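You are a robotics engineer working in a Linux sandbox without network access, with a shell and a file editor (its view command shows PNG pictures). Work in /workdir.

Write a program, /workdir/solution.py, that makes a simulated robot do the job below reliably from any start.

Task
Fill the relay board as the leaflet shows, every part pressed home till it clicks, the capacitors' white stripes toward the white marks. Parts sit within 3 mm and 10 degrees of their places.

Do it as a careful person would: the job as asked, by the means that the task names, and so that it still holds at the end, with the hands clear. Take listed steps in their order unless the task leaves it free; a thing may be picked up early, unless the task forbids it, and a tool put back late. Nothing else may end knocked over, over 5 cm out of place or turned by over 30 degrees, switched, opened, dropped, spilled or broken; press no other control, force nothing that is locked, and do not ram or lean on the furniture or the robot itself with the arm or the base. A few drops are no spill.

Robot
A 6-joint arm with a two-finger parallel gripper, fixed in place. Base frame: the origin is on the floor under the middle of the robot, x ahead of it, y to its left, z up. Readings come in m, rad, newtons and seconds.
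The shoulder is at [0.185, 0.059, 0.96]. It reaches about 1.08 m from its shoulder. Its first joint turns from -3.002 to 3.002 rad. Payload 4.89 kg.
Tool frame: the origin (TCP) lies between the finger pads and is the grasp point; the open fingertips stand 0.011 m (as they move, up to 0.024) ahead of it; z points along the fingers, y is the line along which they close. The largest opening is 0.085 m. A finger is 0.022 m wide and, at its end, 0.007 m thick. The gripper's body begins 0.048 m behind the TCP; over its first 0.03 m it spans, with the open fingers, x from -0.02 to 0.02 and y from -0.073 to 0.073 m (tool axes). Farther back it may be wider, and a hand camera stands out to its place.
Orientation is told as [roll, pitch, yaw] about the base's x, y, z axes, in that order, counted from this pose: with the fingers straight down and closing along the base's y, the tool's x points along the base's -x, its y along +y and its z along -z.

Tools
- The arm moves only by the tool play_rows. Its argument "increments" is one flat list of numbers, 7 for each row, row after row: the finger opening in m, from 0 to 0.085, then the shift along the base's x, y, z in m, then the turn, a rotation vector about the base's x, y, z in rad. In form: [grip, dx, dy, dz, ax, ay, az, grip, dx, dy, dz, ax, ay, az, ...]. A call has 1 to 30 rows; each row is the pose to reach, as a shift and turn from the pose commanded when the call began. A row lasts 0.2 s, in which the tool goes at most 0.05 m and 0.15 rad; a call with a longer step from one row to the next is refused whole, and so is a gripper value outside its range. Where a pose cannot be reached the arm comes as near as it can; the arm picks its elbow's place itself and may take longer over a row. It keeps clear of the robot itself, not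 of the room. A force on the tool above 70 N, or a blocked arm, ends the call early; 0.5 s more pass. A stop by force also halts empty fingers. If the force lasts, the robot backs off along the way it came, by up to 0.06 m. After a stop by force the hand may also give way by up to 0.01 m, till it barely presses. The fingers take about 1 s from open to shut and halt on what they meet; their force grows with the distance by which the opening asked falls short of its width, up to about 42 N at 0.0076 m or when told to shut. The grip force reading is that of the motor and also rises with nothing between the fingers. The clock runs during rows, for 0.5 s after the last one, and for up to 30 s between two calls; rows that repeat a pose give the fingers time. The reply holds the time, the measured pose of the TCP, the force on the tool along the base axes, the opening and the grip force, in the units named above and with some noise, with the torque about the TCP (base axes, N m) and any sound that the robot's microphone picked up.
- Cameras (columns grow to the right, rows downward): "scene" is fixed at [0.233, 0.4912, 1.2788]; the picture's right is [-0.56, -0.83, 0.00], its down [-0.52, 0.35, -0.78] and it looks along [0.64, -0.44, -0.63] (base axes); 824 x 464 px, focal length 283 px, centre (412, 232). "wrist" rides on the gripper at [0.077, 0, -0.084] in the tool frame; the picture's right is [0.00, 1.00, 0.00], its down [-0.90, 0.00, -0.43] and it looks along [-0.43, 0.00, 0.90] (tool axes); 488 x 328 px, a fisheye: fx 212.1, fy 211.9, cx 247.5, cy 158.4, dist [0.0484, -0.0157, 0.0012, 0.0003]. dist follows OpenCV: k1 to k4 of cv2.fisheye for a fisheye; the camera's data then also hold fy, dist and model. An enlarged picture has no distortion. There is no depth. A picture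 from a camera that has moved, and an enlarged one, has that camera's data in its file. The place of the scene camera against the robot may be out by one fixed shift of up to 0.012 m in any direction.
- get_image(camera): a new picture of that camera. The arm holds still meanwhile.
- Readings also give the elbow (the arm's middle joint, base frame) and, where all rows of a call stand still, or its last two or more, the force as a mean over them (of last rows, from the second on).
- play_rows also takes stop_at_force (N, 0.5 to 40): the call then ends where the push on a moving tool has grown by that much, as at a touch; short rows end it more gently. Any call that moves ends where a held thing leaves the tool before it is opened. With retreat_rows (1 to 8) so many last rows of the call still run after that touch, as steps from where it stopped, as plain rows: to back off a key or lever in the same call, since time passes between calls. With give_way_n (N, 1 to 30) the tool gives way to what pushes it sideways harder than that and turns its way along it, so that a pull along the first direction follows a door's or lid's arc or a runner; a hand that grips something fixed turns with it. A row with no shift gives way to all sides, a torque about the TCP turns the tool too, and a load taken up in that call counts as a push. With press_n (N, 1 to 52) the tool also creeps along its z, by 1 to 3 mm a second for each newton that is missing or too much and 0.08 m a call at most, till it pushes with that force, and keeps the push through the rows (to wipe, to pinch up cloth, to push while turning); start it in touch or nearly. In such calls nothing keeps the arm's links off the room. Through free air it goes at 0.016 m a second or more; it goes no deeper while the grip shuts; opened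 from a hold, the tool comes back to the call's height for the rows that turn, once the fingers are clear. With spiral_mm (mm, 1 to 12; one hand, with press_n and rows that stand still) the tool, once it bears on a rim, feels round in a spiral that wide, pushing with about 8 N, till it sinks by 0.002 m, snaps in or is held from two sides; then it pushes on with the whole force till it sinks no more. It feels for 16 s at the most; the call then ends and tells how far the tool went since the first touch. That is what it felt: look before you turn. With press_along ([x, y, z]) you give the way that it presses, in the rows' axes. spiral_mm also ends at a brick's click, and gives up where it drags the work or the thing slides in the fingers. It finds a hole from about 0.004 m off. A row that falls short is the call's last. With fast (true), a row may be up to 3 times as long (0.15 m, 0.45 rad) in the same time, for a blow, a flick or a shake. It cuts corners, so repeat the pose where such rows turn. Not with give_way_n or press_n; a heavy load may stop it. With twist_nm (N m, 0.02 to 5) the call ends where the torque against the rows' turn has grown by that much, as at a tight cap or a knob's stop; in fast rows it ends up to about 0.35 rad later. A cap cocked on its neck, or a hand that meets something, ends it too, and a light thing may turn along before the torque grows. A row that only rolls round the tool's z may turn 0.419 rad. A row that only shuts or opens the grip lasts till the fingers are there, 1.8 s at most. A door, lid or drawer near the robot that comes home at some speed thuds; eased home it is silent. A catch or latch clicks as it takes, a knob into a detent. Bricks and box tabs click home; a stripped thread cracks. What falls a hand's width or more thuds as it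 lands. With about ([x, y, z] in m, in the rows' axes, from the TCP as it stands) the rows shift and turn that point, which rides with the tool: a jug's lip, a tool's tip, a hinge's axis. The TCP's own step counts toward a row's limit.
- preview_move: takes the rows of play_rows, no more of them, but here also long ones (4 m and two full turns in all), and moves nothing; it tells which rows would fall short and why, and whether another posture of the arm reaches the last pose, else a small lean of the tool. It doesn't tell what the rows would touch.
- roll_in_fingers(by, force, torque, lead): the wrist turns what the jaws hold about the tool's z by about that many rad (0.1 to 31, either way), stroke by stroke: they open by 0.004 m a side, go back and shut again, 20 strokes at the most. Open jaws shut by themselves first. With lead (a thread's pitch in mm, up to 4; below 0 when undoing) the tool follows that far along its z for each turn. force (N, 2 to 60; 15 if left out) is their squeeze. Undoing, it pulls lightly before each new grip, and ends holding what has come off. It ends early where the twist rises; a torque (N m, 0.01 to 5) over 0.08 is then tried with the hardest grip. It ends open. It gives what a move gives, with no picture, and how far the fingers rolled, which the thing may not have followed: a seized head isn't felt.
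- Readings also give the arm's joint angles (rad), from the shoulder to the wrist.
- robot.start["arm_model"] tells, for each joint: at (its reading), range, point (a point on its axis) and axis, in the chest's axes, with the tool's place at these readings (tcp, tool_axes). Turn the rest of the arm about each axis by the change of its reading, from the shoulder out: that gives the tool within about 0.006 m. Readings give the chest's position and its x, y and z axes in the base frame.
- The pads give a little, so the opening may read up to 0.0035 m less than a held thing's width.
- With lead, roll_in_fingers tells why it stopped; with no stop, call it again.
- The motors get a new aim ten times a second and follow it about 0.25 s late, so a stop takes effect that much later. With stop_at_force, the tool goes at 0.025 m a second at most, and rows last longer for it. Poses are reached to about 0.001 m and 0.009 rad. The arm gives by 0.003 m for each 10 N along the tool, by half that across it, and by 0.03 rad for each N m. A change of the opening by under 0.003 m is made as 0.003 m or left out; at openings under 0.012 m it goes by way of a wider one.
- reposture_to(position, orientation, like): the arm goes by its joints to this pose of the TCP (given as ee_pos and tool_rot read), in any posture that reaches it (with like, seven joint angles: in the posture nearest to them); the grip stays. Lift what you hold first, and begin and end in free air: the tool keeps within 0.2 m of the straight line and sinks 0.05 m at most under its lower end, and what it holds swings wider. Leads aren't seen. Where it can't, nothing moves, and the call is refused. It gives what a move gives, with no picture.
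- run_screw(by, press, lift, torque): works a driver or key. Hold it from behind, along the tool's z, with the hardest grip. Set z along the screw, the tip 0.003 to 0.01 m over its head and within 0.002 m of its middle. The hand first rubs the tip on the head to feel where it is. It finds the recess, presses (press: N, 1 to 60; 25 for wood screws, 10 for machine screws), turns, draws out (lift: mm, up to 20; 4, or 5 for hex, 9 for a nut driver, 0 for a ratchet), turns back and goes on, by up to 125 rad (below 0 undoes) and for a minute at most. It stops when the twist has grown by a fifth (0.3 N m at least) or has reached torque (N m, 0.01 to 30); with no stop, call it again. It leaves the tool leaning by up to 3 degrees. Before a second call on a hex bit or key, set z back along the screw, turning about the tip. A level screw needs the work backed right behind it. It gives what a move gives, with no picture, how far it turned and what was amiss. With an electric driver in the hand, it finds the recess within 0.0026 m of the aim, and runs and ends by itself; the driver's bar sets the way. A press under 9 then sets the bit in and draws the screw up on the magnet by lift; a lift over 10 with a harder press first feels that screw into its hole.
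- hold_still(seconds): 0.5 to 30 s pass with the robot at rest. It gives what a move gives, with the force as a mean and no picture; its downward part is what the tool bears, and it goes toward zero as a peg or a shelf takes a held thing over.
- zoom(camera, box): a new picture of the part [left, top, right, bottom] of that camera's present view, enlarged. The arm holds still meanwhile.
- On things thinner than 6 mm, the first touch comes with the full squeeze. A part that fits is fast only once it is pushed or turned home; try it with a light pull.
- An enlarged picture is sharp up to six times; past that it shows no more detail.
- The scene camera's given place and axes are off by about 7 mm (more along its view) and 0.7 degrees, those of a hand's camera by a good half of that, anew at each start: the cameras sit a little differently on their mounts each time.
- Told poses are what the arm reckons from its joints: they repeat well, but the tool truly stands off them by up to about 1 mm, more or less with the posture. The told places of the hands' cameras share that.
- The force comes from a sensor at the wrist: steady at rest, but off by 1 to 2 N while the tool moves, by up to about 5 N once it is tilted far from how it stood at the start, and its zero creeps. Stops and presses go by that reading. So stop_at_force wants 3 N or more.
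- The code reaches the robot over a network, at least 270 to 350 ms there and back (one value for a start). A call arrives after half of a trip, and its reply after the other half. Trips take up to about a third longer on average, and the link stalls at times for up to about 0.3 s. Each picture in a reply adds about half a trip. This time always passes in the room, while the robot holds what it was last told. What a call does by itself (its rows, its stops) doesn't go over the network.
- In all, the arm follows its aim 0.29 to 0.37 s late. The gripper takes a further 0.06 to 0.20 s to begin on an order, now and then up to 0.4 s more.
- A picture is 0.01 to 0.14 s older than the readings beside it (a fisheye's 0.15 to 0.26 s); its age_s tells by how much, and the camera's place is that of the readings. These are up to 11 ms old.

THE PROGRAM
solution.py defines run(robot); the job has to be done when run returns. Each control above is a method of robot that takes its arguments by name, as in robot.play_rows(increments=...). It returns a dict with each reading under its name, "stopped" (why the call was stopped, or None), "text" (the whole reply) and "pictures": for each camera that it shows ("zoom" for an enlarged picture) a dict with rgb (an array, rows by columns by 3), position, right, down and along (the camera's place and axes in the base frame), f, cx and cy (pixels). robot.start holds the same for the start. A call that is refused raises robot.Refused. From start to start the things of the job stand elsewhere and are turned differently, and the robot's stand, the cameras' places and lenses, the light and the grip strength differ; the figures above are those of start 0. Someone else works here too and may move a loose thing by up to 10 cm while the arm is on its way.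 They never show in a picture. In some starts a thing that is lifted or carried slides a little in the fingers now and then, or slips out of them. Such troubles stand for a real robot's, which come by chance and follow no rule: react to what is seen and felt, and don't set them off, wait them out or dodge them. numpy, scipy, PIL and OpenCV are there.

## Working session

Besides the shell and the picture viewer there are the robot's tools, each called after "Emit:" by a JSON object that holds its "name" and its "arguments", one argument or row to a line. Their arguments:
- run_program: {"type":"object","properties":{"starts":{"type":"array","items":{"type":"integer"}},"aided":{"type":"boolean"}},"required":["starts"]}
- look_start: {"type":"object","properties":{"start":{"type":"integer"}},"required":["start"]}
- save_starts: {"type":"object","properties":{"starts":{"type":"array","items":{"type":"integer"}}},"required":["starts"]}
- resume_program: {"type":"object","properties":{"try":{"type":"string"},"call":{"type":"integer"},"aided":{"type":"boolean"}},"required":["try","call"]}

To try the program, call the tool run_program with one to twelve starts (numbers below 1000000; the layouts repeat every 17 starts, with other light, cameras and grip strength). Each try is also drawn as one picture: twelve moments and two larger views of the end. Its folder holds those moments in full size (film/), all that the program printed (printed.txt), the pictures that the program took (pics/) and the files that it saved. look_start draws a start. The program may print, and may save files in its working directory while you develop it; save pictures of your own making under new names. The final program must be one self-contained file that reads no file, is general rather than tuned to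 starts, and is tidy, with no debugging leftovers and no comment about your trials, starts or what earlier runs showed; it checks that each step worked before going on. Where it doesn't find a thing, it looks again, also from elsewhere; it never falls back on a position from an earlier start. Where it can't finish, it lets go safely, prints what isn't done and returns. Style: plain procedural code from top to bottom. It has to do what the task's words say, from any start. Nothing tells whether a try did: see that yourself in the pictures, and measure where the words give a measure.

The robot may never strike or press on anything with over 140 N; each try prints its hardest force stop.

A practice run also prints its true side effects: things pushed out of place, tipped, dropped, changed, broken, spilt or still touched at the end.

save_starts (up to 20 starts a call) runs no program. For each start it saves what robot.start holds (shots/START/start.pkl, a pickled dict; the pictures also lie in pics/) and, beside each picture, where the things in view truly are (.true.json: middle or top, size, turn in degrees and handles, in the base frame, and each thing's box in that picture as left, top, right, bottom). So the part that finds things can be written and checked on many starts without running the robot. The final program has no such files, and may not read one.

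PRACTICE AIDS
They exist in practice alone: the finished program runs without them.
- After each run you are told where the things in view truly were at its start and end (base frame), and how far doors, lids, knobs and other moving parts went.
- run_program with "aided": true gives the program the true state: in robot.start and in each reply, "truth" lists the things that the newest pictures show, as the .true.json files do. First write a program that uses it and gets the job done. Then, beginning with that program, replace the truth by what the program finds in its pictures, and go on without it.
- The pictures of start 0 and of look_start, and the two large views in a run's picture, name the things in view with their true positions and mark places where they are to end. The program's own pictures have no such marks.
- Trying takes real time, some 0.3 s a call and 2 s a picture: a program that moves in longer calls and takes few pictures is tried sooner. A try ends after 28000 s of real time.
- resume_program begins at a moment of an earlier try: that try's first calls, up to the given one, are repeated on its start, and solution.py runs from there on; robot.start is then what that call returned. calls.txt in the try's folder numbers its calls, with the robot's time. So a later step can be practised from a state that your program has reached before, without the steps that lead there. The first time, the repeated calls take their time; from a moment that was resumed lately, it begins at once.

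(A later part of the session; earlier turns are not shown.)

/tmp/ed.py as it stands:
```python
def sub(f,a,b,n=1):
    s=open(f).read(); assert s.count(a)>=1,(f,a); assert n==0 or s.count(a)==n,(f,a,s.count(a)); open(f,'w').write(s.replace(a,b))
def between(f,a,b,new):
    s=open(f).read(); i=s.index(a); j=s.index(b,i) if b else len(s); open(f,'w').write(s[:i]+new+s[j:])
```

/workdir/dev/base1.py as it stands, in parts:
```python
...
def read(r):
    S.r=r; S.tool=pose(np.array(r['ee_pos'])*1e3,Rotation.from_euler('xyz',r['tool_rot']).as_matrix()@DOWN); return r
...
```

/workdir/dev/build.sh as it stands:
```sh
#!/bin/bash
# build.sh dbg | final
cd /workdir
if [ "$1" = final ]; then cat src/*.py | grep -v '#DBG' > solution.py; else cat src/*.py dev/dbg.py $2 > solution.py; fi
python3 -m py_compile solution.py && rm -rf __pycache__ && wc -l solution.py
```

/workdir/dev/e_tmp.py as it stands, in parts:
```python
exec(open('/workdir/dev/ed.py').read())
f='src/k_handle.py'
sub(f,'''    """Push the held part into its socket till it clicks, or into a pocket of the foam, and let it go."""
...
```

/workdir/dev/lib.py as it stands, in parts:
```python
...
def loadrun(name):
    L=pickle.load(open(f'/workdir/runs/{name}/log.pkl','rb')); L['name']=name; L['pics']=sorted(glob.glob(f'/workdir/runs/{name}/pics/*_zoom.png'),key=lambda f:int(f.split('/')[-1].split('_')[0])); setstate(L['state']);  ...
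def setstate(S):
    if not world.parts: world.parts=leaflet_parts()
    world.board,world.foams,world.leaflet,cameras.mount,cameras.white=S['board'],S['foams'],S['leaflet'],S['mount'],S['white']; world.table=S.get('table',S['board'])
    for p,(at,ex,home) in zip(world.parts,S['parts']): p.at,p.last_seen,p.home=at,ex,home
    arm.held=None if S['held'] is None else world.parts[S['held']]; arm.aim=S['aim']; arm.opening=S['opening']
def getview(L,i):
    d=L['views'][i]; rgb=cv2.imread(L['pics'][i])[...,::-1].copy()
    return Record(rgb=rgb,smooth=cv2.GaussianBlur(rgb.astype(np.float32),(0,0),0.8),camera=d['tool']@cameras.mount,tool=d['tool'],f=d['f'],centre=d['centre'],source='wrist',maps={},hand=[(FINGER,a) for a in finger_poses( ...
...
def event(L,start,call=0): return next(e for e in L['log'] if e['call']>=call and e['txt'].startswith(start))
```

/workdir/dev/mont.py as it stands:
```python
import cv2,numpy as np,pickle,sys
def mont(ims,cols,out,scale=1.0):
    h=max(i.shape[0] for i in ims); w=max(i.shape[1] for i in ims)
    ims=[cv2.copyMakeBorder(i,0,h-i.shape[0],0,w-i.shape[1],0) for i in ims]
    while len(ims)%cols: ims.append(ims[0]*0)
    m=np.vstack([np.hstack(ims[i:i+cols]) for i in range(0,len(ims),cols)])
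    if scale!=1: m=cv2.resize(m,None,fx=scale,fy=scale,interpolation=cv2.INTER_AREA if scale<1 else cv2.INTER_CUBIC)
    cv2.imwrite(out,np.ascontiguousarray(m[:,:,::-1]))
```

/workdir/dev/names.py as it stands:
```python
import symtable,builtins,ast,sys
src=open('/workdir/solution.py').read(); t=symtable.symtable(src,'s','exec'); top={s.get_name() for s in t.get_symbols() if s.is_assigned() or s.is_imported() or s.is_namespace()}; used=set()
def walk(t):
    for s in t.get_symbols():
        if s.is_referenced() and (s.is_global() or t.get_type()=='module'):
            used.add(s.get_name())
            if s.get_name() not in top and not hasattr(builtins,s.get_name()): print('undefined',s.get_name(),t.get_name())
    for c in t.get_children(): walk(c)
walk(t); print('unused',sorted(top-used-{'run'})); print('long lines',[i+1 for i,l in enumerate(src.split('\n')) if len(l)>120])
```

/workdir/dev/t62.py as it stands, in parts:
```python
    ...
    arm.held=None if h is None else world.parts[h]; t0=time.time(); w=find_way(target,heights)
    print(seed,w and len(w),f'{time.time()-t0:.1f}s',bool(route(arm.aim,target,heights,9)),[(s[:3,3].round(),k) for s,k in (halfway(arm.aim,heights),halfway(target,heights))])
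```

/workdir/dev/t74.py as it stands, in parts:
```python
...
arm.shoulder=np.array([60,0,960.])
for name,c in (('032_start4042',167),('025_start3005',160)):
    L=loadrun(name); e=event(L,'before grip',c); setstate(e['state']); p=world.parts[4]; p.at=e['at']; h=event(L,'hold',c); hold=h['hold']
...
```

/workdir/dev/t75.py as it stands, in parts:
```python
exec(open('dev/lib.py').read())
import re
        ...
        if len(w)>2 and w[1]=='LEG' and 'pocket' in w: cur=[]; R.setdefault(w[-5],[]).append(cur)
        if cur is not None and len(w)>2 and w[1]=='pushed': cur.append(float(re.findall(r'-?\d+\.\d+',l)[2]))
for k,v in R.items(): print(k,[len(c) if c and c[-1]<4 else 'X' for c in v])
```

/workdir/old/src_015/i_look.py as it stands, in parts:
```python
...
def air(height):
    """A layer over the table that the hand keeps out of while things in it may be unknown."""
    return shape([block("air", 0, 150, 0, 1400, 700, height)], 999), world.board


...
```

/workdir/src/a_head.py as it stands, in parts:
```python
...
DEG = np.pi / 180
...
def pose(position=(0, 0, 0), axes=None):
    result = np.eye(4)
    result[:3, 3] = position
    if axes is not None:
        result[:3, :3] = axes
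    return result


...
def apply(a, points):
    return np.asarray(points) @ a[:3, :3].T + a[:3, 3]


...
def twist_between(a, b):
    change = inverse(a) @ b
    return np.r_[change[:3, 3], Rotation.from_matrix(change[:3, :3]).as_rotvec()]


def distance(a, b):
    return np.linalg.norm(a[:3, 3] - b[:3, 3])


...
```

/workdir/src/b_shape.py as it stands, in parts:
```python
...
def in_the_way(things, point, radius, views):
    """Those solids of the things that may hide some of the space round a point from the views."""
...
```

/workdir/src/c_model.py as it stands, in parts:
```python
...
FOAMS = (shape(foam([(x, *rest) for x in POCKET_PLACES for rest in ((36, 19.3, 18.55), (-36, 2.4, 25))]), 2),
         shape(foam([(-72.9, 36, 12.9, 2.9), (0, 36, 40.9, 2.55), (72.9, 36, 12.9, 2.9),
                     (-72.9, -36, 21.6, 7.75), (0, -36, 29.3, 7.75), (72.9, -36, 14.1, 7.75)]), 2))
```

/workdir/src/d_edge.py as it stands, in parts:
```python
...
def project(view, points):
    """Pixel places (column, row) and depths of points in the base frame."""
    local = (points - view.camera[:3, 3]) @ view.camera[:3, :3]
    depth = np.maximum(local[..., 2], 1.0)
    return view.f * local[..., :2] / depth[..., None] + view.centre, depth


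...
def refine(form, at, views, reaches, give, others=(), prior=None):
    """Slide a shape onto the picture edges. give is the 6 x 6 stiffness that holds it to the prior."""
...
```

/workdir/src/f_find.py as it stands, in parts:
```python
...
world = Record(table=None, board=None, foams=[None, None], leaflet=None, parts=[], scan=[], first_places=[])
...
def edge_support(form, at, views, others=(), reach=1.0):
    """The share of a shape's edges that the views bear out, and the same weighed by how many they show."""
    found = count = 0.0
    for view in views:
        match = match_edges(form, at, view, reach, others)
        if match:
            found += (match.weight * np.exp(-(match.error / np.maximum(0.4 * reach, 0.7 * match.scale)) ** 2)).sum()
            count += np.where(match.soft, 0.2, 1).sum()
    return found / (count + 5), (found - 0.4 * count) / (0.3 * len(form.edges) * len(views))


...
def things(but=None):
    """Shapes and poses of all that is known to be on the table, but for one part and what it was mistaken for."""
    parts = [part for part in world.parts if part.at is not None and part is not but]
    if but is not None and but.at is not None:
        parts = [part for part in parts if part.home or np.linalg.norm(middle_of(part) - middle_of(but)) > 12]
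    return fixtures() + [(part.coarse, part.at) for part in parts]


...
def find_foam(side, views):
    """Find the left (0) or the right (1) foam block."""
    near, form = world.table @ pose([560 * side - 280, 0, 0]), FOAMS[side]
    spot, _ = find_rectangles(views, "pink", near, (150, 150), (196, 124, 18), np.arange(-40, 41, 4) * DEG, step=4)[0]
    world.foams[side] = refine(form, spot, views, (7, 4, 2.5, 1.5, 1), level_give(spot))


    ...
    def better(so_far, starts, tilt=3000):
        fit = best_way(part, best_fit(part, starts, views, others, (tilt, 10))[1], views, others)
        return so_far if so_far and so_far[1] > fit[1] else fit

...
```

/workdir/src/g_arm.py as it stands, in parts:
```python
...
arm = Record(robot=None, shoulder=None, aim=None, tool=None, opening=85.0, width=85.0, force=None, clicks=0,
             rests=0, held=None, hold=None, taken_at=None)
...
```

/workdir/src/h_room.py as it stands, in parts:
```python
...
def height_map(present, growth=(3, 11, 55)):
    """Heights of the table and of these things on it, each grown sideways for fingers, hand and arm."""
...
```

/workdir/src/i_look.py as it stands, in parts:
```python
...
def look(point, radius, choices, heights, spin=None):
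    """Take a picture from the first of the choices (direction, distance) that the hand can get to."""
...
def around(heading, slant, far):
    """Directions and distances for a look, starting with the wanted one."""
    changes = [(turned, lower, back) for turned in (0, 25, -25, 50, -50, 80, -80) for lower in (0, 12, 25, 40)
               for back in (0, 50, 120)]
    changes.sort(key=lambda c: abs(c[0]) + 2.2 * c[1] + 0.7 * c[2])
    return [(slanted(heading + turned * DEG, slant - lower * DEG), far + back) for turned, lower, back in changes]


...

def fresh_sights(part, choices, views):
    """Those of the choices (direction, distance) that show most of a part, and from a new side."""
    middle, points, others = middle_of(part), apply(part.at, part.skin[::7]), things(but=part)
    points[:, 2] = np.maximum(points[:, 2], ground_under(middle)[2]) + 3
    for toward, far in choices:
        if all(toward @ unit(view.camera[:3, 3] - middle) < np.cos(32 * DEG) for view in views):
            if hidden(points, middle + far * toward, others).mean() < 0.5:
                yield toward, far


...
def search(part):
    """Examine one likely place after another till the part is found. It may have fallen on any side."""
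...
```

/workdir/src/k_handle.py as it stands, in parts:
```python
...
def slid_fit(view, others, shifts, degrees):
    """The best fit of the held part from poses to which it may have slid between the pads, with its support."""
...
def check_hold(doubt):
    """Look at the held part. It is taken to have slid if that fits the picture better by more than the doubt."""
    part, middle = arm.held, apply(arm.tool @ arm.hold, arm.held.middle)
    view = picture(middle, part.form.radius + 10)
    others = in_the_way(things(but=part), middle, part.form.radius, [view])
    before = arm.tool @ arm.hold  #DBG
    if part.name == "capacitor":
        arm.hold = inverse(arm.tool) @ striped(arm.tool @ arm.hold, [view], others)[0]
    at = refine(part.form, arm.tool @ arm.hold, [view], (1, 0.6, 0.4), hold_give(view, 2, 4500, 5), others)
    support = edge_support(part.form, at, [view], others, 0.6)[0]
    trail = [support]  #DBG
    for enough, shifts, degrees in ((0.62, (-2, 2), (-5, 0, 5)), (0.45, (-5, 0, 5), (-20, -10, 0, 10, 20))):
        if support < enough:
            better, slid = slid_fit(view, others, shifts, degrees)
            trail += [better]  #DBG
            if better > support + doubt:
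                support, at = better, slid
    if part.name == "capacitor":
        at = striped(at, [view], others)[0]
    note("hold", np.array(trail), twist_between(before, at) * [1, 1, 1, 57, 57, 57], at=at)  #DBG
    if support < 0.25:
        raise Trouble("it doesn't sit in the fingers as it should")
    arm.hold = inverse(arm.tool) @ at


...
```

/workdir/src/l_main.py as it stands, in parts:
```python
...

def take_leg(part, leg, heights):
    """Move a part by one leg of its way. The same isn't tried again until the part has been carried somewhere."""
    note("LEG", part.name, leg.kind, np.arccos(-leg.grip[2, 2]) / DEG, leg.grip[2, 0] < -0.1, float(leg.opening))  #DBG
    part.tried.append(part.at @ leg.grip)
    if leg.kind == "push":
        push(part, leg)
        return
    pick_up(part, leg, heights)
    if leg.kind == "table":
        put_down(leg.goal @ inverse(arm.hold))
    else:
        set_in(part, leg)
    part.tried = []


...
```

View /workdir/v/a.png

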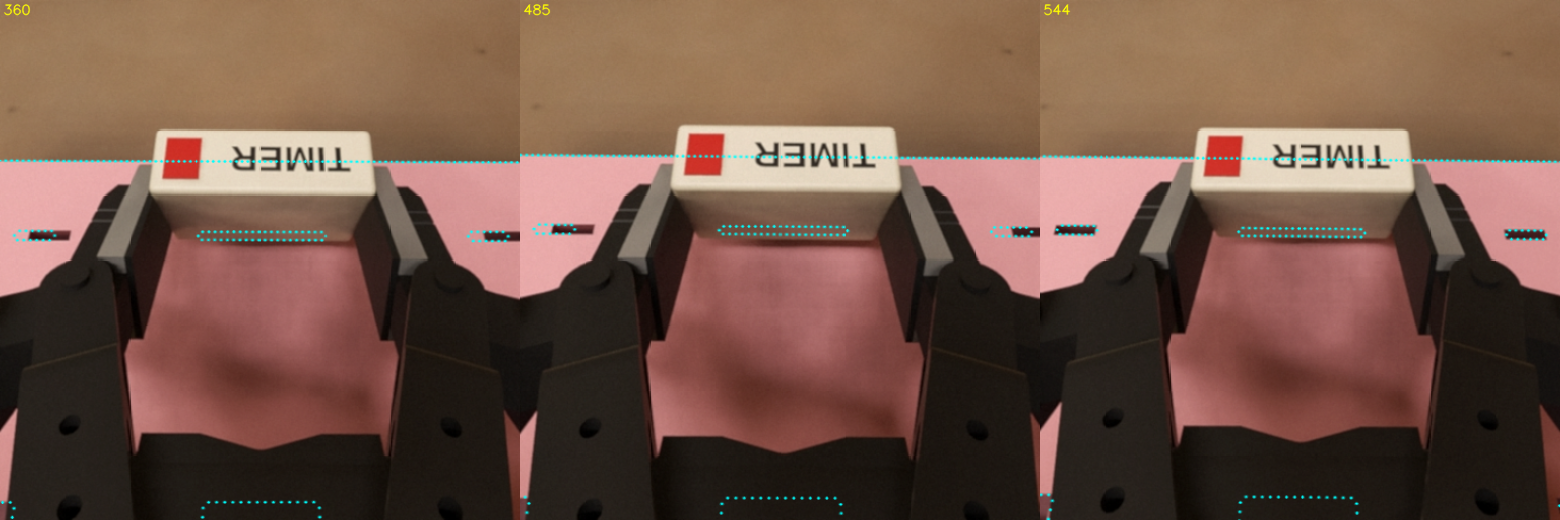

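```bash
cd /workdir; export OMP_NUM_THREADS=1 OPENBLAS_NUM_THREADS=1; sed -n '/^def refine/,/^def /p' src/d_edge.py; cat > dev/t76.py <<'E'
exec(open('dev/lib.py').read())
import re
def note(*a,**k): pass
for f in sorted(glob.glob('runs/02[1-5]_start*/log.pkl')+glob.glob('runs/032_start*/log.pkl')):
    name=f.split('/')[1]; L=loadrun(name); leg=None; T=open(f[:-3]+'txt').read()
    for e in L['log']:
        if e['txt'].startswith('LEG'): leg=e['txt']; n=0
        if e['txt'].startswith('host') and 'pocket' in leg:
            n+=1
            if n>1: continue
            setstate(e['state']); arm.hold,arm.tool=e['hold'],e['tool']; v=getview(L,e['nviews']-1); side=arm.held.pockets[0][0]; form,at=FOAMS[side],world.foams[side]
            give=np.diag([0.5]*3+[3e5,3e5,2e4]); others=[*((p.coarse,p.at) for p in world.parts if p.at is not None and p is not arm.held and distance(p.at,arm.tool)<200),(arm.held.coarse,arm.tool@arm.hold)]
            res=[]
            for x,wide in ((0,()),(0,(7,5,3)),(-4,(3,)),(4,(3,)),(-8,(3,)),(8,(3,)),(-12,(3,)),(12,(3,))):
                seen=refine(form,at@pose(x*X),[v],(*wide,2,1.4,1,0.7,0.5),give,others); res.append((edge_support(form,seen,[v],others,0.6)[0],twist_between(at,seen)[0]))
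            gap=float(re.findall(r'-?\d+\.\d+',re.search(rf"\n{e['call']+1} pushed.*|\n{e['call']+1} .*|$",T).group())[2]) if f"\n{e['call']+1} pushed" in T else -9
            r=np.array(res); b=r[:,0].argmax()
            if gap>4 or gap<-8 or abs(r[b,1]-r[0,1])>0.4: print(name[-8:],e['call'],leg.split()[1],'gap',gap,' '.join(f'{a:.2f}/{c:.1f}' for a,c in res))
E
python3 dev/t76.py; cat > dev/t77.py <<'E'
exec(open('dev/lib.py').read())
def note(*a,**k): pass
for name,c in (('032_start4042',172),('032_start4059',173),('025_start3005',168),('022_start2002',171)):
    L=loadrun(name); e=event(L,'hold',c); setstate(e['state']); arm.hold,arm.tool=e['hold'],e['tool']; v=getview(L,e['nviews']-1); arm.width=v.width; p=arm.held
    others=in_the_way(things(but=p),apply(arm.tool@arm.hold,p.middle),p.form.radius,[v])
    for sh,dg in (((-3,3),range(-80,81,10)),((-5,0,5),range(-75,76,15)),((0,),range(-80,81,10))):
        t0=time.time(); s,at=slid_fit(v,others,sh,dg); print(name,round(s,2),round(edge_support(p.form,at,[v],others,0.6)[0],2),twist_between(arm.tool@arm.hold,at)*[1,1,1,57,57,57],f'{time.time()-t0:.1f}s')
E
python3 dev/t77.py
```

```text
def refine(form, at, views, reaches, give, others=(), prior=None):
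    """Slide a shape onto the picture edges. give is the 6 x 6 stiffness that holds it to the prior."""
    prior = at if prior is None else prior
    for reach in reaches:
        matches = [m for m in (match_edges(form, at, v, reach, others, reach > 2) for v in views) if m]
        if not matches:
            break
        normal = np.vstack([m.normal for m in matches]) @ at[:3, :3]
        local = np.vstack([m.local for m in matches])
        error, weight, scale = (np.concatenate([getattr(m, k) for m in matches]) for k in ("error", "weight", "scale"))
        rows = np.c_[normal, np.cross(local, normal)]
        at = nudged(at, solve(rows, error, weight, np.maximum(0.5 * reach, 0.8 * scale), give,
                              twist_between(at, prior)))
    return at


_start20 385 timer gap 7.49 0.62/-1.4 0.62/-1.4 0.63/-1.5 0.39/4.6 0.36/-8.0 0.36/7.6 0.34/-12.2 0.37/13.1
tart2029 499 timer gap 12.56 0.75/0.4 0.75/0.4 0.45/-4.1 0.47/4.0 0.36/-8.3 0.39/8.1 0.28/-13.4 0.28/13.5
tart3006 348 timer gap 8.49 0.58/-0.9 0.58/-0.9 0.55/-3.8 0.53/4.0 0.50/-7.7 0.48/8.1 0.47/-11.6 0.44/11.9
tart4099 360 timer gap 7.9 0.62/0.0 0.62/0.0 0.58/-4.0 0.66/4.0 0.54/-8.1 0.63/8.0 0.53/-11.9 0.56/12.0
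tart4099 415 timer gap 7.91 0.62/0.0 0.62/0.0 0.58/-4.0 0.66/4.3 0.57/-8.0 0.63/8.1 0.53/-12.1 0.58/11.9
tart4099 470 timer gap 8.6 0.61/-0.4 0.61/-0.4 0.58/-3.9 0.64/4.1 0.56/-7.8 0.61/8.0 0.55/-12.0 0.55/12.0
032_start4042 0.4 0.4 [-4.81 -0.12  1.92  0.01 -0.04 -0.  ] 0.8s
032_start4042 0.41 0.41 [-4.89 -0.09  1.92  0.01 -0.12 -0.  ] 1.1s
032_start4042 0.4 0.4 [-4.76 -0.14  1.93  0.01  0.01 -0.  ] 0.2s
032_start4059 0.33 0.33 [-3.3  -0.02 -2.99 -0.01 -0.4  -0.  ] 0.7s
032_start4059 0.37 0.37 [-0.41  0.05 23.99  0.02 -0.95  0.  ] 1.1s
032_start4059 0.33 0.33 [-3.17 -0.04 -2.96 -0.01 -0.31 -0.  ] 0.2s
025_start3005 0.4 0.4 [-2.66  0.02 -4.22 -0.   -0.85  0.  ] 0.8s
025_start3005 0.37 0.38 [-1.58  0.08 -4.08 -0.   -1.71 -0.  ] 1.2s
025_start3005 0.37 0.38 [-1.73  0.07 -4.12  0.   -1.77  0.  ] 0.2s
022_start2002 0.34 0.34 [ 1.34  0.12 -4.21  0.01  0.33  0.  ] 0.7s
022_start2002 0.34 0.34 [ 1.43  0.02 -4.19  0.01  0.33  0.  ] 1.1s
022_start2002 0.34 0.34 [ 1.44  0.03 -4.19  0.01  0.28 -0.  ] 0.2s
```

```bash
cd /workdir; export OMP_NUM_THREADS=1 OPENBLAS_NUM_THREADS=1; cat > dev/t78.py <<'E'
exec(open('dev/lib.py').read())
import re
S=[]
for f in sorted(glob.glob('runs/02[0-5]_start*/log.txt')+glob.glob('runs/032_start*/log.txt')):
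    T=open(f).read().split('\n')
    for i,l in enumerate(T):
        w=l.split()
        if len(w)>2 and w[1]=='LEG': leg=l; n=0
        if len(w)>2 and w[1]=='hold':
            n+=1; tr=[float(x) for x in re.findall(r'\d+\.\d+',l.split(']')[0])]; nx=[]
            for m in T[i+1:i+12]:
                if ' hold ' in m or ' LEG ' in m: break
                nx.append(m)
            ok=not any('lifted' in m or 'TROUBLE' in m for m in nx)
            S.append((round(max(tr)+tr[0],2),ok,tr[0],max(tr),leg.split()[-5]))
print(len(S)); print('ok',sorted(s for s in S if s[1])[:8]); print('bad',[s[0] for s in sorted(S) if not s[1]][:20])
# foam from the two nearest scan views against all ten
D=[]
for f in sorted(glob.glob('runs/02[45]_start*/log.pkl')+glob.glob('runs/032_start*/log.pkl')):
    name=f.split('/')[1]
    if name=='025_start3003': continue
    L=loadrun(name); setstate(event(L,'survey')['state']); V=[getview(L,i) for i in range(10)]
    for side in (0,1):
        ref=world.foams[side]; W=sorted(V,key=lambda v:np.linalg.norm(project(v,ref[:3,3])[0]-v.centre))[:2]
        find_foam(side,W); D.append(twist_between(ref,world.foams[side])*[1,1,1,1e3,1e3,1e3])
print(np.percentile(abs(np.array(D)),[50,90,100],axis=0))
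E
python3 dev/t78.py
```

```text
1121
ok [(0.81, True, 0.22, 0.59, 'timer'), (0.81, True, 0.28, 0.53, 'cover'), (0.83, True, 0.17, 0.66, 'timer'), (0.86, True, 0.23, 0.63, 'relay'), (0.86, True, 0.32, 0.54, 'knob'), (0.87, True, 0.41, 0.46, 'knob'), (0.88, True, 0.24, 0.64, 'fuse'), (0.88, True, 0.41, 0.47, 'knob')]
bad [0.46, 0.48, 0.53, 0.55, 0.59, 0.59, 0.6, 0.61, 0.64, 0.67, 0.69, 0.72, 0.74, 0.76, 0.77, 0.8, 0.82, 0.84, 0.9, 0.9]
[[  0.12   0.14   0.21   1.12   1.97   0.72]
 [  0.3    0.5    0.59   3.22   4.84   2.14]
 [  0.74  11.9    2.   112.71   6.97   5.54]]
```

```bash
cd /workdir; export OMP_NUM_THREADS=1 OPENBLAS_NUM_THREADS=1; cat > v/e.py <<'E'
exec(open('dev/ed.py').read())
sub('src/f_find.py','(0.3 * len(form.edges) * len(views))','(0.3 * len(form.edges) * max(len(views), 1))')
sub('src/k_handle.py','''    support = edge_support(part.form, at, [view], others, 0.6)[0]
    trail''','''    support = unslid = edge_support(part.form, at, [view], others, 0.6)[0]
    trail''')
sub('src/k_handle.py','    if support < 0.25:\n','    if unslid + support < 0.66:\n')
sub('src/i_look.py','''def fresh_sights(''','''def foam_has_moved(side):
    """Look at a foam block anew, and take its new place if that suits the pictures clearly better."""
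    before, heights = world.foams[side], height_map([*things(), air(60)])
    views = [look(before[:3, 3], 150, around(heading * DEG, 25 * DEG, 300), heights) for heading in (140, 220)]
    views = [view for view in views if view]
    find_foam(side, views)
    old, new = (edge_support(FOAMS[side], at, views, reach=1.5)[0] for at in (before, world.foams[side]))
    note("foam", len(views), old, new, twist_between(before, world.foams[side]) * [1, 1, 1, 1000, 1000, 1000], at=world.foams[side])  #DBG
    if new < old + 0.08:
        world.foams[side] = before
    return world.foams[side] is not before


def fresh_sights(''')
sub('src/l_main.py','''        take_leg(part, leg, heights)
        if part.home:
            return
''','''        if leg.kind == "pocket" and foam_has_moved(part.pockets[0][0]):
            leg = None
        else:
            take_leg(part, leg, heights)
        if part.home:
            return
''')
E
python3 v/e.py; cat > dev/t79.py <<'E'
exec(open('dev/lib.py').read())
D=[]
for f in sorted(glob.glob('runs/025_start*/log.pkl')+glob.glob('runs/032_start*/log.pkl')):
    name=f.split('/')[1]
    if name=='025_start3003': continue
    L=loadrun(name); setstate(event(L,'survey')['state']); V=[getview(L,i) for i in range(10)]
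    ref=world.foams[1]; W=sorted(V,key=lambda v:np.linalg.norm(project(v,ref[:3,3])[0]-v.centre))[:2]; find_foam(1,W)
    D.append([edge_support(FOAMS[1],at,W,reach=1.5)[0] for at in (world.foams[1],ref,ref@pose(1.5*X),ref@pose(3*X),ref@pose(5*X),ref@pose(20*X))])
D=np.array(D); print(np.percentile(D[:,:1]-D,[0,50,100],axis=0),D[:,0].min())
E
python3 dev/t79.py; sed -n '/^def fit_part/,/^def put_back/p' src/l_main.py
```

```text
[[ 0.   -0.33 -0.09 -0.09 -0.08  0.04]
 [ 0.    0.01  0.24  0.25  0.25  0.36]
 [ 0.    0.03  0.27  0.28  0.29  0.43]] 0.4643333609455938
def fit_part(part):
    """Take a part from where it lies to its socket, by as many legs as that needs."""
    leg = None
    for _ in range(7):
        part.guesses = []
        if not (leg and leg.kind == "pocket") and (part.at is None or not examine(part)):
            search(part)
        heights = height_map(things(but=part))
        leg = plan(part, heights)
        if leg is None and part.tried:
            part.tried = []
            leg = plan(part, heights)
        if leg is None and make_room(part):
            continue
        leg = leg or pushing_leg(part, heights, anyhow=True)
        if leg is None:
            raise Trouble("there is no room for a grip")
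        if leg.kind == "pocket" and foam_has_moved(part.pockets[0][0]):
            leg = None
        else:
            take_leg(part, leg, heights)
        if part.home:
            return
    raise Trouble("no way to its socket was found")


def put_back():
```

```bash
cd /workdir; dev/build.sh dbg; python3 dev/names.py
```

```text
2086 solution.py
unused []
long lines [1348, 1878, 2056, 2059, 2061, 2062, 2063, 2068, 2079, 2086]
```

Emit:
{"name": "run_program", "arguments": {
  "starts": [5000,5001,5002,5003,5005,5011,5014,5015]
}}

```text
start 5000: the program ran to its end; ended at 1693 s after 475 calls; force stops 0; side effects: none; picture: runs/033_start5000/film.png
truly, at the start (base frame, m): orange relay middle [0.724, 0.38, 0.751], turned 118.0 degrees; blue relay middle [0.945, 0.25, 0.751], turned 147.0 degrees; blue relay middle [0.876, 0.339, 0.751], turned 14.0 degrees; orange relay middle [0.77, 0.349, 0.751], turned -79.0 degrees; cream timer module middle [0.807, -0.502, 0.754], turned 9.0 degrees; yellow fuse middle [0.884, 0.261, 0.744], turned 104.0 degrees; green fuse middle [0.635, 0.192, 0.744], turned 85.0 degrees; red fuse middle [0.759, 0.101, 0.745], turned 90.0 degrees; blue fuse middle [0.676, 0.089, 0.749], turned 90.0 degrees; clear fuse cover middle [0.878, 0.153, 0.758], turned -76.0 degrees; purple capacitor middle [0.691, -0.262, 0.753], turned -78.0 degrees; purple capacitor middle [0.747, -0.269, 0.752], turned 77.0 degrees; two-way terminal plug middle [0.811, -0.234, 0.749], turned 176.0 degrees; three-way terminal plug middle [0.895, -0.141, 0.747], turned -158.0 degrees; four-way terminal plug middle [0.64, -0.285, 0.747], turned 158.0 degrees; gold heat sink middle [0.859, -0.281, 0.751], turned -180.0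 degrees
truly, at the end (base frame, m): orange relay middle [0.729, 0.375, 0.751], turned -150.0 degrees; blue relay middle [0.818, 0.0, 0.779], turned -90.0 degrees; orange relay middle [0.77, 0.349, 0.751], turned -79.0 degrees; yellow fuse middle [0.884, 0.261, 0.744], turned 104.0 degrees; green fuse middle [0.635, 0.192, 0.744], turned 85.0 degrees; red fuse middle [0.759, 0.101, 0.745], turned 90.0 degrees; blue fuse middle [0.676, 0.089, 0.749], turned 90.0 degrees; clear fuse cover middle [0.878, 0.153, 0.758], turned -76.0 degrees; purple capacitor middle [0.691, -0.262, 0.753], turned -78.0 degrees; purple capacitor middle [0.747, -0.269, 0.752], turned 77.0 degrees; two-way terminal plug middle [0.811, -0.234, 0.749], turned 176.0 degrees; four-way terminal plug middle [0.64, -0.285, 0.747], turned 158.0 degrees; pink parts holder middle [0.76, 0.22, 0.749], turned -90.0 degrees
nd leg.kind == "pocket") and (part.at is None or not examine(part)):
                                                                      ~~~~~~~^^^^^^
  File "solution.py", line 1373, in examine
    view = look(middle_of(part), 62, fresh_sights(part, choices, views), heights)
  File "solution.py", line 1206, in look
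    cost[~has_room(tools, arm.opening, heights, 12)] = np.inf
          ~~~~~~~~^^^^^^^^^^^^^^^^^^^^^^^^^^^^^^^^^
  File "solution.py", line 2075, in has_room
    if _tm.process_time() > _D.cpu or _tm.time() - _D.t0 > _D.real: raise RuntimeError('watchdog')
                                                                    ^^^^^^^^^^^^^^^^^^^^^^^^^^^^^^
RuntimeError: watchdog

sim 1692s real 1902s cpu 458s calls 475 mem 340

start 5001: the program ran to its end; ended at 1541 s after 520 calls; force stops 0; side effects: none; picture: runs/033_start5001/film.png
truly, at the start (base frame, m): orange relay middle [0.472, 0.105, 0.753], turned 163.0 degrees; blue relay middle [0.663, 0.156, 0.751], turned 176.0 degrees; blue relay middle [0.524, 0.265, 0.751], turned 119.0 degrees; orange relay middle [0.548, 0.148, 0.754], turned 90.0 degrees; cream timer module middle [0.448, -0.251, 0.748], turned 77.0 degrees; yellow fuse middle [0.849, 0.232, 0.744], turned -25.0 degrees; green fuse middle [0.739, 0.126, 0.744], turned -157.0 degrees; red fuse middle [0.765, 0.251, 0.744], turned 23.0 degrees; blue fuse middle [0.445, 0.231, 0.744], turned 12.0 degrees; clear fuse cover middle [0.887, 0.322, 0.758], turned -5.0 degrees; purple capacitor middle [0.765, 0.035, 0.753], turned 179.0 degrees; purple capacitor middle [0.497, -0.441, 0.752], turned -89.0 degrees; two-way terminal plug middle [0.718, -0.413, 0.747], turned 110.0 degrees; three-way terminal plug middle [0.574, -0.429, 0.747], turned 98.0 degrees; four-way terminal plug middle [0.57, -0.185, 0.751], turned 35.0 degrees; gold heat sink middle [0.611, -0.513, 0.751], turned 1.0 degrees
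truly, at the end (base frame, m): orange relay middle [0.668, -0.041, 0.779], turned -90.0 degrees; blue relay middle [0.668, 0.005, 0.779], turned -90.0 degrees; blue relay middle [0.668, 0.051, 0.779], turned -90.0 degrees; orange relay middle [0.668, 0.096, 0.779], turned -90.0 degrees; cream timer module middle [0.668, -0.118, 0.78], turned -90.0 degrees; yellow fuse middle [0.6, 0.091, 0.773], turned -90.0 degrees; green fuse middle [0.6, 0.069, 0.774], turned -90.0 degrees; red fuse middle [0.6, 0.047, 0.773], turned -90.0 degrees; blue fuse middle [0.6, 0.025, 0.773], turned -90.0 degrees; clear fuse cover middle [0.6, 0.058, 0.778], turned -90.0 degrees; purple capacitor middle [0.6, -0.082, 0.78], turned -90.0 degrees; purple capacitor middle [0.6, -0.032, 0.78], turned -90.0 degrees; two-way terminal plug middle [0.534, 0.098, 0.77], turned 89.0 degrees; three-way terminal plug middle [0.534, 0.048, 0.77], turned -90.0 degrees; four-way terminal plug middle [0.534, -0.012, 0.77], turned -90.0 degrees; gold heat sink middle [0.6, -0.137, 0.775], turned -90.0 degrees
sim 1540s real 1652s cpu 149s calls 520 mem 302

start 5002: the program ran to its end; ended at 1380 s after 478 calls; force stops 0; side effects: none; picture: runs/033_start5002/film.png
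truly, at the start (base frame, m): orange relay middle [0.852, 0.279, 0.751], turned -47.0 degrees; blue relay middle [0.872, 0.222, 0.754], turned 0.0 degrees; blue relay middle [0.682, 0.264, 0.751], turned -70.0 degrees; orange relay middle [0.747, 0.248, 0.754], turned 90.0 degrees; cream timer module middle [0.762, -0.365, 0.748], turned -144.0 degrees; yellow fuse middle [0.945, 0.402, 0.744], turned 43.0 degrees; green fuse middle [0.652, 0.383, 0.744], turned -73.0 degrees; red fuse middle [0.885, 0.479, 0.744], turned 11.0 degrees; blue fuse middle [0.648, 0.479, 0.744], turned -44.0 degrees; clear fuse cover middle [0.971, 0.334, 0.758], turned -176.0 degrees; purple capacitor middle [0.681, -0.263, 0.752], turned 177.0 degrees; purple capacitor middle [0.87, -0.14, 0.752], turned -30.0 degrees; two-way terminal plug middle [0.625, -0.113, 0.747], turned 77.0 degrees; three-way terminal plug middle [0.646, -0.182, 0.747], turned -117.0 degrees; four-way terminal plug middle [0.677, -0.331, 0.747], turned 152.0 degrees; gold heat sink middle [1.003, -0.195, 0.751], turned -45.0 degrees
truly, at the end (base frame, m): orange relay middle [0.818, 0.059, 0.779], turned -90.0 degrees; blue relay middle [0.818, 0.151, 0.779], turned -90.0 degrees; blue relay middle [0.818, 0.105, 0.779], turned -90.0 degrees; orange relay middle [0.818, 0.197, 0.779], turned -90.0 degrees; cream timer module middle [0.818, -0.018, 0.78], turned -90.0 degrees; yellow fuse middle [0.75, 0.191, 0.773], turned 90.0 degrees; green fuse middle [0.75, 0.169, 0.773], turned -90.0 degrees; red fuse middle [0.75, 0.147, 0.773], turned -90.0 degrees; blue fuse middle [0.75, 0.125, 0.773], turned -90.0 degrees; clear fuse cover middle [0.75, 0.158, 0.778], turned -90.0 degrees; purple capacitor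 middle [0.75, 0.068, 0.78], turned -90.0 degrees; purple capacitor middle [0.75, 0.018, 0.78], turned -90.0 degrees; two-way terminal plug middle [0.684, 0.198, 0.77], turned 90.0 degrees; three-way terminal plug middle [0.684, 0.148, 0.77], turned -90.0 degrees; four-way terminal plug middle [0.684, 0.088, 0.771], turned 90.0 degrees; gold heat sink middle [0.75, -0.037, 0.775], turned -90.0 degrees
sim 1380s real 1413s cpu 104s calls 478 mem 303

start 5003: the program ran to its end; ended at 1660 s after 539 calls; force stops 0; side effects: none; picture: runs/033_start5003/film.png
truly, at the start (base frame, m): orange relay middle [0.847, 0.445, 0.751], turned 167.0 degrees; blue relay middle [0.761, 0.487, 0.751], turned -169.0 degrees; blue relay middle [0.68, 0.282, 0.751], turned -92.0 degrees; orange relay middle [0.915, 0.434, 0.751], turned -65.0 degrees; cream timer module middle [0.962, -0.357, 0.748], turned -100.0 degrees; yellow fuse middle [1.035, 0.349, 0.744], turned 43.0 degrees; green fuse middle [0.874, 0.106, 0.746], turned -2.0 degrees; red fuse middle [0.643, 0.343, 0.744], turned 160.0 degrees; blue fuse middle [0.592, 0.417, 0.744], turned 4.0 degrees; clear fuse cover middle [0.88, 0.305, 0.758], turned -123.0 degrees; purple capacitor middle [0.897, -0.021, 0.752], turned 46.0 degrees; purple capacitor middle [0.887, -0.274, 0.752], turned 96.0 degrees; two-way terminal plug middle [0.629, -0.306, 0.747], turned -176.0 degrees; three-way terminal plug middle [0.7, -0.338, 0.747], turned -85.0 degrees; four-way terminal plug middle [0.836, -0.086, 0.749], turned 180.0 degrees; gold heat sink middle [0.909, -0.173, 0.751], turned 5.0 degrees
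truly, at the end (base frame, m): orange relay middle [0.818, 0.197, 0.779], turned -90.0 degrees; blue relay middle [0.818, 0.105, 0.779], turned -90.0 degrees; blue relay middle [0.818, 0.151, 0.779], turned -90.0 degrees; orange relay middle [0.818, 0.059, 0.779], turned -90.0 degrees; cream timer module middle [0.818, -0.018, 0.78], turned -90.0 degrees; yellow fuse middle [0.75, 0.191, 0.773], turned -90.0 degrees; green fuse middle [0.75, 0.169, 0.773], turned -90.0 degrees; red fuse middle [0.75, 0.147, 0.773], turned -90.0 degrees; blue fuse middle [0.75, 0.125, 0.773], turned -90.0 degrees; clear fuse cover middle [0.75, 0.158, 0.778], turned -90.0 degrees; purple capacitor middle [0.75, 0.018, 0.78], turned -90.0 degrees; purple capacitor middle [0.75, 0.068, 0.78], turned -90.0 degrees; two-way terminal plug middle [0.684, 0.198, 0.77], turned -90.0 degrees; three-way terminal plug middle [0.684, 0.148, 0.77], turned -89.0 degrees; four-way terminal plug middle [0.684, 0.088, 0.771], turned 90.0 degrees; gold heat sink middle [0.75, -0.037, 0.775], turned -90.0 degrees
sim 1660s real 1825s cpu 162s calls 539 mem 304

start 5005: the program ran to its end; ended at 1314 s after 435 calls; force stops 0; side effects: none; picture: runs/033_start5005/film.png
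truly, at the start (base frame, m): orange relay middle [0.729, -0.006, 0.753], turned 0.0 degrees; blue relay middle [0.707, 0.172, 0.751], turned 118.0 degrees; blue relay middle [0.739, 0.416, 0.751], turned -118.0 degrees; orange relay middle [0.655, 0.146, 0.757], turned 135.0 degrees; cream timer module middle [0.584, -0.484, 0.748], turned 141.0 degrees; yellow fuse middle [0.743, 0.248, 0.744], turned -19.0 degrees; green fuse middle [0.751, 0.078, 0.744], turned -42.0 degrees; red fuse middle [0.433, 0.088, 0.744], turned -47.0 degrees; blue fuse middle [0.794, 0.382, 0.744], turned -26.0 degrees; clear fuse cover middle [0.477, 0.24, 0.758], turned -107.0 degrees; purple capacitor middle [0.484, -0.293, 0.752], turned 170.0 degrees; purple capacitor middle [0.799, -0.411, 0.752], turned -69.0 degrees; two-way terminal plug middle [0.779, -0.335, 0.747], turned 116.0 degrees; three-way terminal plug middle [0.534, -0.203, 0.747], turned -154.0 degrees; four-way terminal plug middle [0.701, -0.412, 0.747], turned 2.0 degrees; gold heat sink middle [0.728, -0.209, 0.751], turned 164.0 degrees
truly, at the end (base frame, m): orange relay middle [0.668, 0.097, 0.779], turned -90.0 degrees; blue relay middle [0.668, 0.05, 0.779], turned -90.0 degrees; blue relay middle [0.668, 0.004, 0.779], turned -90.0 degrees; orange relay middle [0.668, -0.042, 0.779], turned -90.0 degrees; cream timer module middle [0.668, -0.118, 0.78], turned -90.0 degrees; yellow fuse middle [0.6, 0.091, 0.773], turned 90.0 degrees; green fuse middle [0.6, 0.069, 0.773], turned -90.0 degrees; red fuse middle [0.6, 0.047, 0.773], turned -90.0 degrees; blue fuse middle [0.6, 0.025, 0.773], turned -90.0 degrees; clear fuse cover middle [0.6, 0.058, 0.778], turned 90.0 degrees; purple capacitor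 middle [0.6, -0.033, 0.78], turned -90.0 degrees; purple capacitor middle [0.6, -0.082, 0.78], turned -90.0 degrees; two-way terminal plug middle [0.534, 0.098, 0.77], turned -90.0 degrees; three-way terminal plug middle [0.534, 0.048, 0.77], turned -90.0 degrees; four-way terminal plug middle [0.534, -0.012, 0.77], turned -90.0 degrees; gold heat sink middle [0.6, -0.137, 0.775], turned -90.0 degrees
sim 1314s real 1343s cpu 93s calls 435 mem 304

start 5011: the program ran to its end; ended at 1633 s after 553 calls; force stops 0; side effects: none; picture: runs/033_start5011/film.png
truly, at the start (base frame, m): orange relay middle [0.719, 0.248, 0.754], turned 90.0 degrees; blue relay middle [0.746, 0.447, 0.751], turned 39.0 degrees; blue relay middle [0.632, 0.5, 0.751], turned 26.0 degrees; orange relay middle [0.769, 0.153, 0.755], turned 0.0 degrees; cream timer module middle [0.531, -0.237, 0.748], turned 110.0 degrees; yellow fuse middle [0.595, 0.235, 0.75], turned 90.0 degrees; green fuse middle [0.501, 0.279, 0.744], turned -104.0 degrees; red fuse middle [0.862, 0.361, 0.744], turned -164.0 degrees; blue fuse middle [0.528, 0.213, 0.745], turned -179.0 degrees; clear fuse cover middle [0.772, 0.338, 0.758], turned 93.0 degrees; purple capacitor middle [0.779, 0.053, 0.752], turned 94.0 degrees; purple capacitor middle [0.874, -0.223, 0.752], turned -121.0 degrees; two-way terminal plug middle [0.808, -0.15, 0.747], turned -179.0 degrees; three-way terminal plug middle [0.659, -0.335, 0.747], turned -14.0 degrees; four-way terminal plug middle [0.574, -0.275, 0.747], turned 116.0 degrees; gold heat sink middle [0.798, -0.07, 0.751], turned 174.0 degrees
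truly, at the end (base frame, m): orange relay middle [0.718, 0.059, 0.779], turned -90.0 degrees; blue relay middle [0.718, 0.151, 0.779], turned -90.0 degrees; blue relay middle [0.718, 0.105, 0.779], turned -90.0 degrees; orange relay middle [0.718, 0.197, 0.779], turned -90.0 degrees; cream timer module middle [0.718, -0.018, 0.78], turned -90.0 degrees; yellow fuse middle [0.65, 0.191, 0.773], turned 90.0 degrees; green fuse middle [0.65, 0.169, 0.773], turned -90.0 degrees; red fuse middle [0.65, 0.147, 0.773], turned -90.0 degrees; blue fuse middle [0.65, 0.125, 0.773], turned -90.0 degrees; clear fuse cover middle [0.65, 0.158, 0.778], turned -90.0 degrees; purple capacitor middle [0.65, 0.068, 0.78], turned -90.0 degrees; purple capacitor middle [0.65, 0.018, 0.78], turned -90.0 degrees; two-way terminal plug middle [0.584, 0.198, 0.77], turned -90.0 degrees; three-way terminal plug middle [0.584, 0.148, 0.77], turned -90.0 degrees; four-way terminal plug middle [0.584, 0.088, 0.77], turned -90.0 degrees; gold heat sink middle [0.65, -0.037, 0.775], turned -89.0 degrees
sim 1633s real 1665s cpu 150s calls 553 mem 305

start 5014: the program ran to its end; ended at 1377 s after 477 calls; force stops 0; side effects: none; picture: runs/033_start5014/film.png
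truly, at the start (base frame, m): orange relay middle [0.852, 0.248, 0.751], turned -155.0 degrees; blue relay middle [0.798, 0.013, 0.751], turned -3.0 degrees; blue relay middle [0.795, 0.289, 0.751], turned 126.0 degrees; orange relay middle [0.787, 0.127, 0.751], turned -31.0 degrees; cream timer module middle [0.68, -0.505, 0.748], turned -156.0 degrees; yellow fuse middle [0.483, 0.344, 0.744], turned 69.0 degrees; green fuse middle [0.675, 0.103, 0.747], turned 90.0 degrees; red fuse middle [0.553, 0.175, 0.744], turned -54.0 degrees; blue fuse middle [0.534, -0.133, 0.748], turned -180.0 degrees; clear fuse cover middle [0.711, 0.388, 0.758], turned -4.0 degrees; purple capacitor middle [0.569, -0.516, 0.752], turned 151.0 degrees; purple capacitor middle [0.661, -0.454, 0.752], turned -22.0 degrees; two-way terminal plug middle [0.543, -0.445, 0.747], turned 119.0 degrees; three-way terminal plug middle [0.807, -0.098, 0.747], turned 160.0 degrees; four-way terminal plug middle [0.806, -0.231, 0.747], turned -61.0 degrees; gold heat sink middle [0.531, -0.368, 0.751], turned 13.0 degrees
truly, at the end (base frame, m): orange relay middle [0.718, -0.091, 0.779], turned -90.0 degrees; blue relay middle [0.718, 0.001, 0.779], turned -90.0 degrees; blue relay middle [0.718, -0.045, 0.779], turned -90.0 degrees; orange relay middle [0.718, 0.047, 0.779], turned -90.0 degrees; cream timer module middle [0.718, -0.168, 0.78], turned -90.0 degrees; yellow fuse middle [0.65, 0.041, 0.773], turned -90.0 degrees; green fuse middle [0.65, 0.019, 0.773], turned -90.0 degrees; red fuse middle [0.65, -0.003, 0.773], turned -90.0 degrees; blue fuse middle [0.65, -0.025, 0.773], turned -90.0 degrees; clear fuse cover middle [0.65, 0.008, 0.778], turned -90.0 degrees; purple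 capacitor middle [0.65, -0.082, 0.78], turned -90.0 degrees; purple capacitor middle [0.65, -0.132, 0.78], turned -90.0 degrees; two-way terminal plug middle [0.584, 0.048, 0.77], turned 90.0 degrees; three-way terminal plug middle [0.584, -0.002, 0.77], turned 90.0 degrees; four-way terminal plug middle [0.584, -0.062, 0.77], turned 90.0 degrees; gold heat sink middle [0.65, -0.187, 0.775], turned -90.0 degrees
sim 1377s real 1378s cpu 98s calls 477 mem 302

start 5015: the program ran to its end; ended at 1510 s after 513 calls; force stops 0; side effects: none; picture: runs/033_start5015/film.png
truly, at the start (base frame, m): orange relay middle [0.572, 0.374, 0.751], turned 124.0 degrees; blue relay middle [0.76, 0.286, 0.751], turned 132.0 degrees; blue relay middle [0.714, 0.492, 0.751], turned -43.0 degrees; orange relay middle [0.777, 0.162, 0.754], turned 0.0 degrees; cream timer module middle [0.762, -0.366, 0.748], turned -153.0 degrees; yellow fuse middle [0.621, 0.442, 0.744], turned 110.0 degrees; green fuse middle [0.896, 0.286, 0.744], turned 54.0 degrees; red fuse middle [0.502, 0.46, 0.744], turned 15.0 degrees; blue fuse middle [0.798, 0.236, 0.744], turned 46.0 degrees; clear fuse cover middle [0.531, 0.268, 0.758], turned -98.0 degrees; purple capacitor middle [0.659, -0.402, 0.752], turned -127.0 degrees; purple capacitor middle [0.788, -0.061, 0.752], turned -105.0 degrees; two-way terminal plug middle [0.876, -0.22, 0.747], turned 64.0 degrees; three-way terminal plug middle [0.531, -0.156, 0.747], turned -3.0 degrees; four-way terminal plug middle [0.829, -0.279, 0.747], turned -116.0 degrees; gold heat sink middle [0.797, -0.005, 0.751], turned -4.0 degrees
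truly, at the end (base frame, m): orange relay middle [0.718, 0.147, 0.779], turned -90.0 degrees; blue relay middle [0.718, 0.055, 0.779], turned -90.0 degrees; blue relay middle [0.718, 0.101, 0.779], turned -90.0 degrees; orange relay middle [0.718, 0.009, 0.779], turned -90.0 degrees; cream timer module middle [0.718, -0.068, 0.78], turned -90.0 degrees; yellow fuse middle [0.65, 0.141, 0.773], turned -90.0 degrees; green fuse middle [0.65, 0.119, 0.773], turned -90.0 degrees; red fuse middle [0.65, 0.097, 0.773], turned -90.0 degrees; blue fuse middle [0.65, 0.075, 0.773], turned -90.0 degrees; clear fuse cover middle [0.65, 0.108, 0.778], turned 90.0 degrees; purple capacitor middle [0.65, 0.018, 0.78], turned -90.0 degrees; purple capacitor middle [0.65, -0.032, 0.78], turned -90.0 degrees; two-way terminal plug middle [0.584, 0.148, 0.77], turned -90.0 degrees; three-way terminal plug middle [0.584, 0.098, 0.77], turned -90.0 degrees; four-way terminal plug middle [0.584, 0.038, 0.77], turned -90.0 degrees; gold heat sink middle [0.65, -0.087, 0.775], turned -90.0 degrees
sim 1510s real 1588s cpu 115s calls 513 mem 302
```

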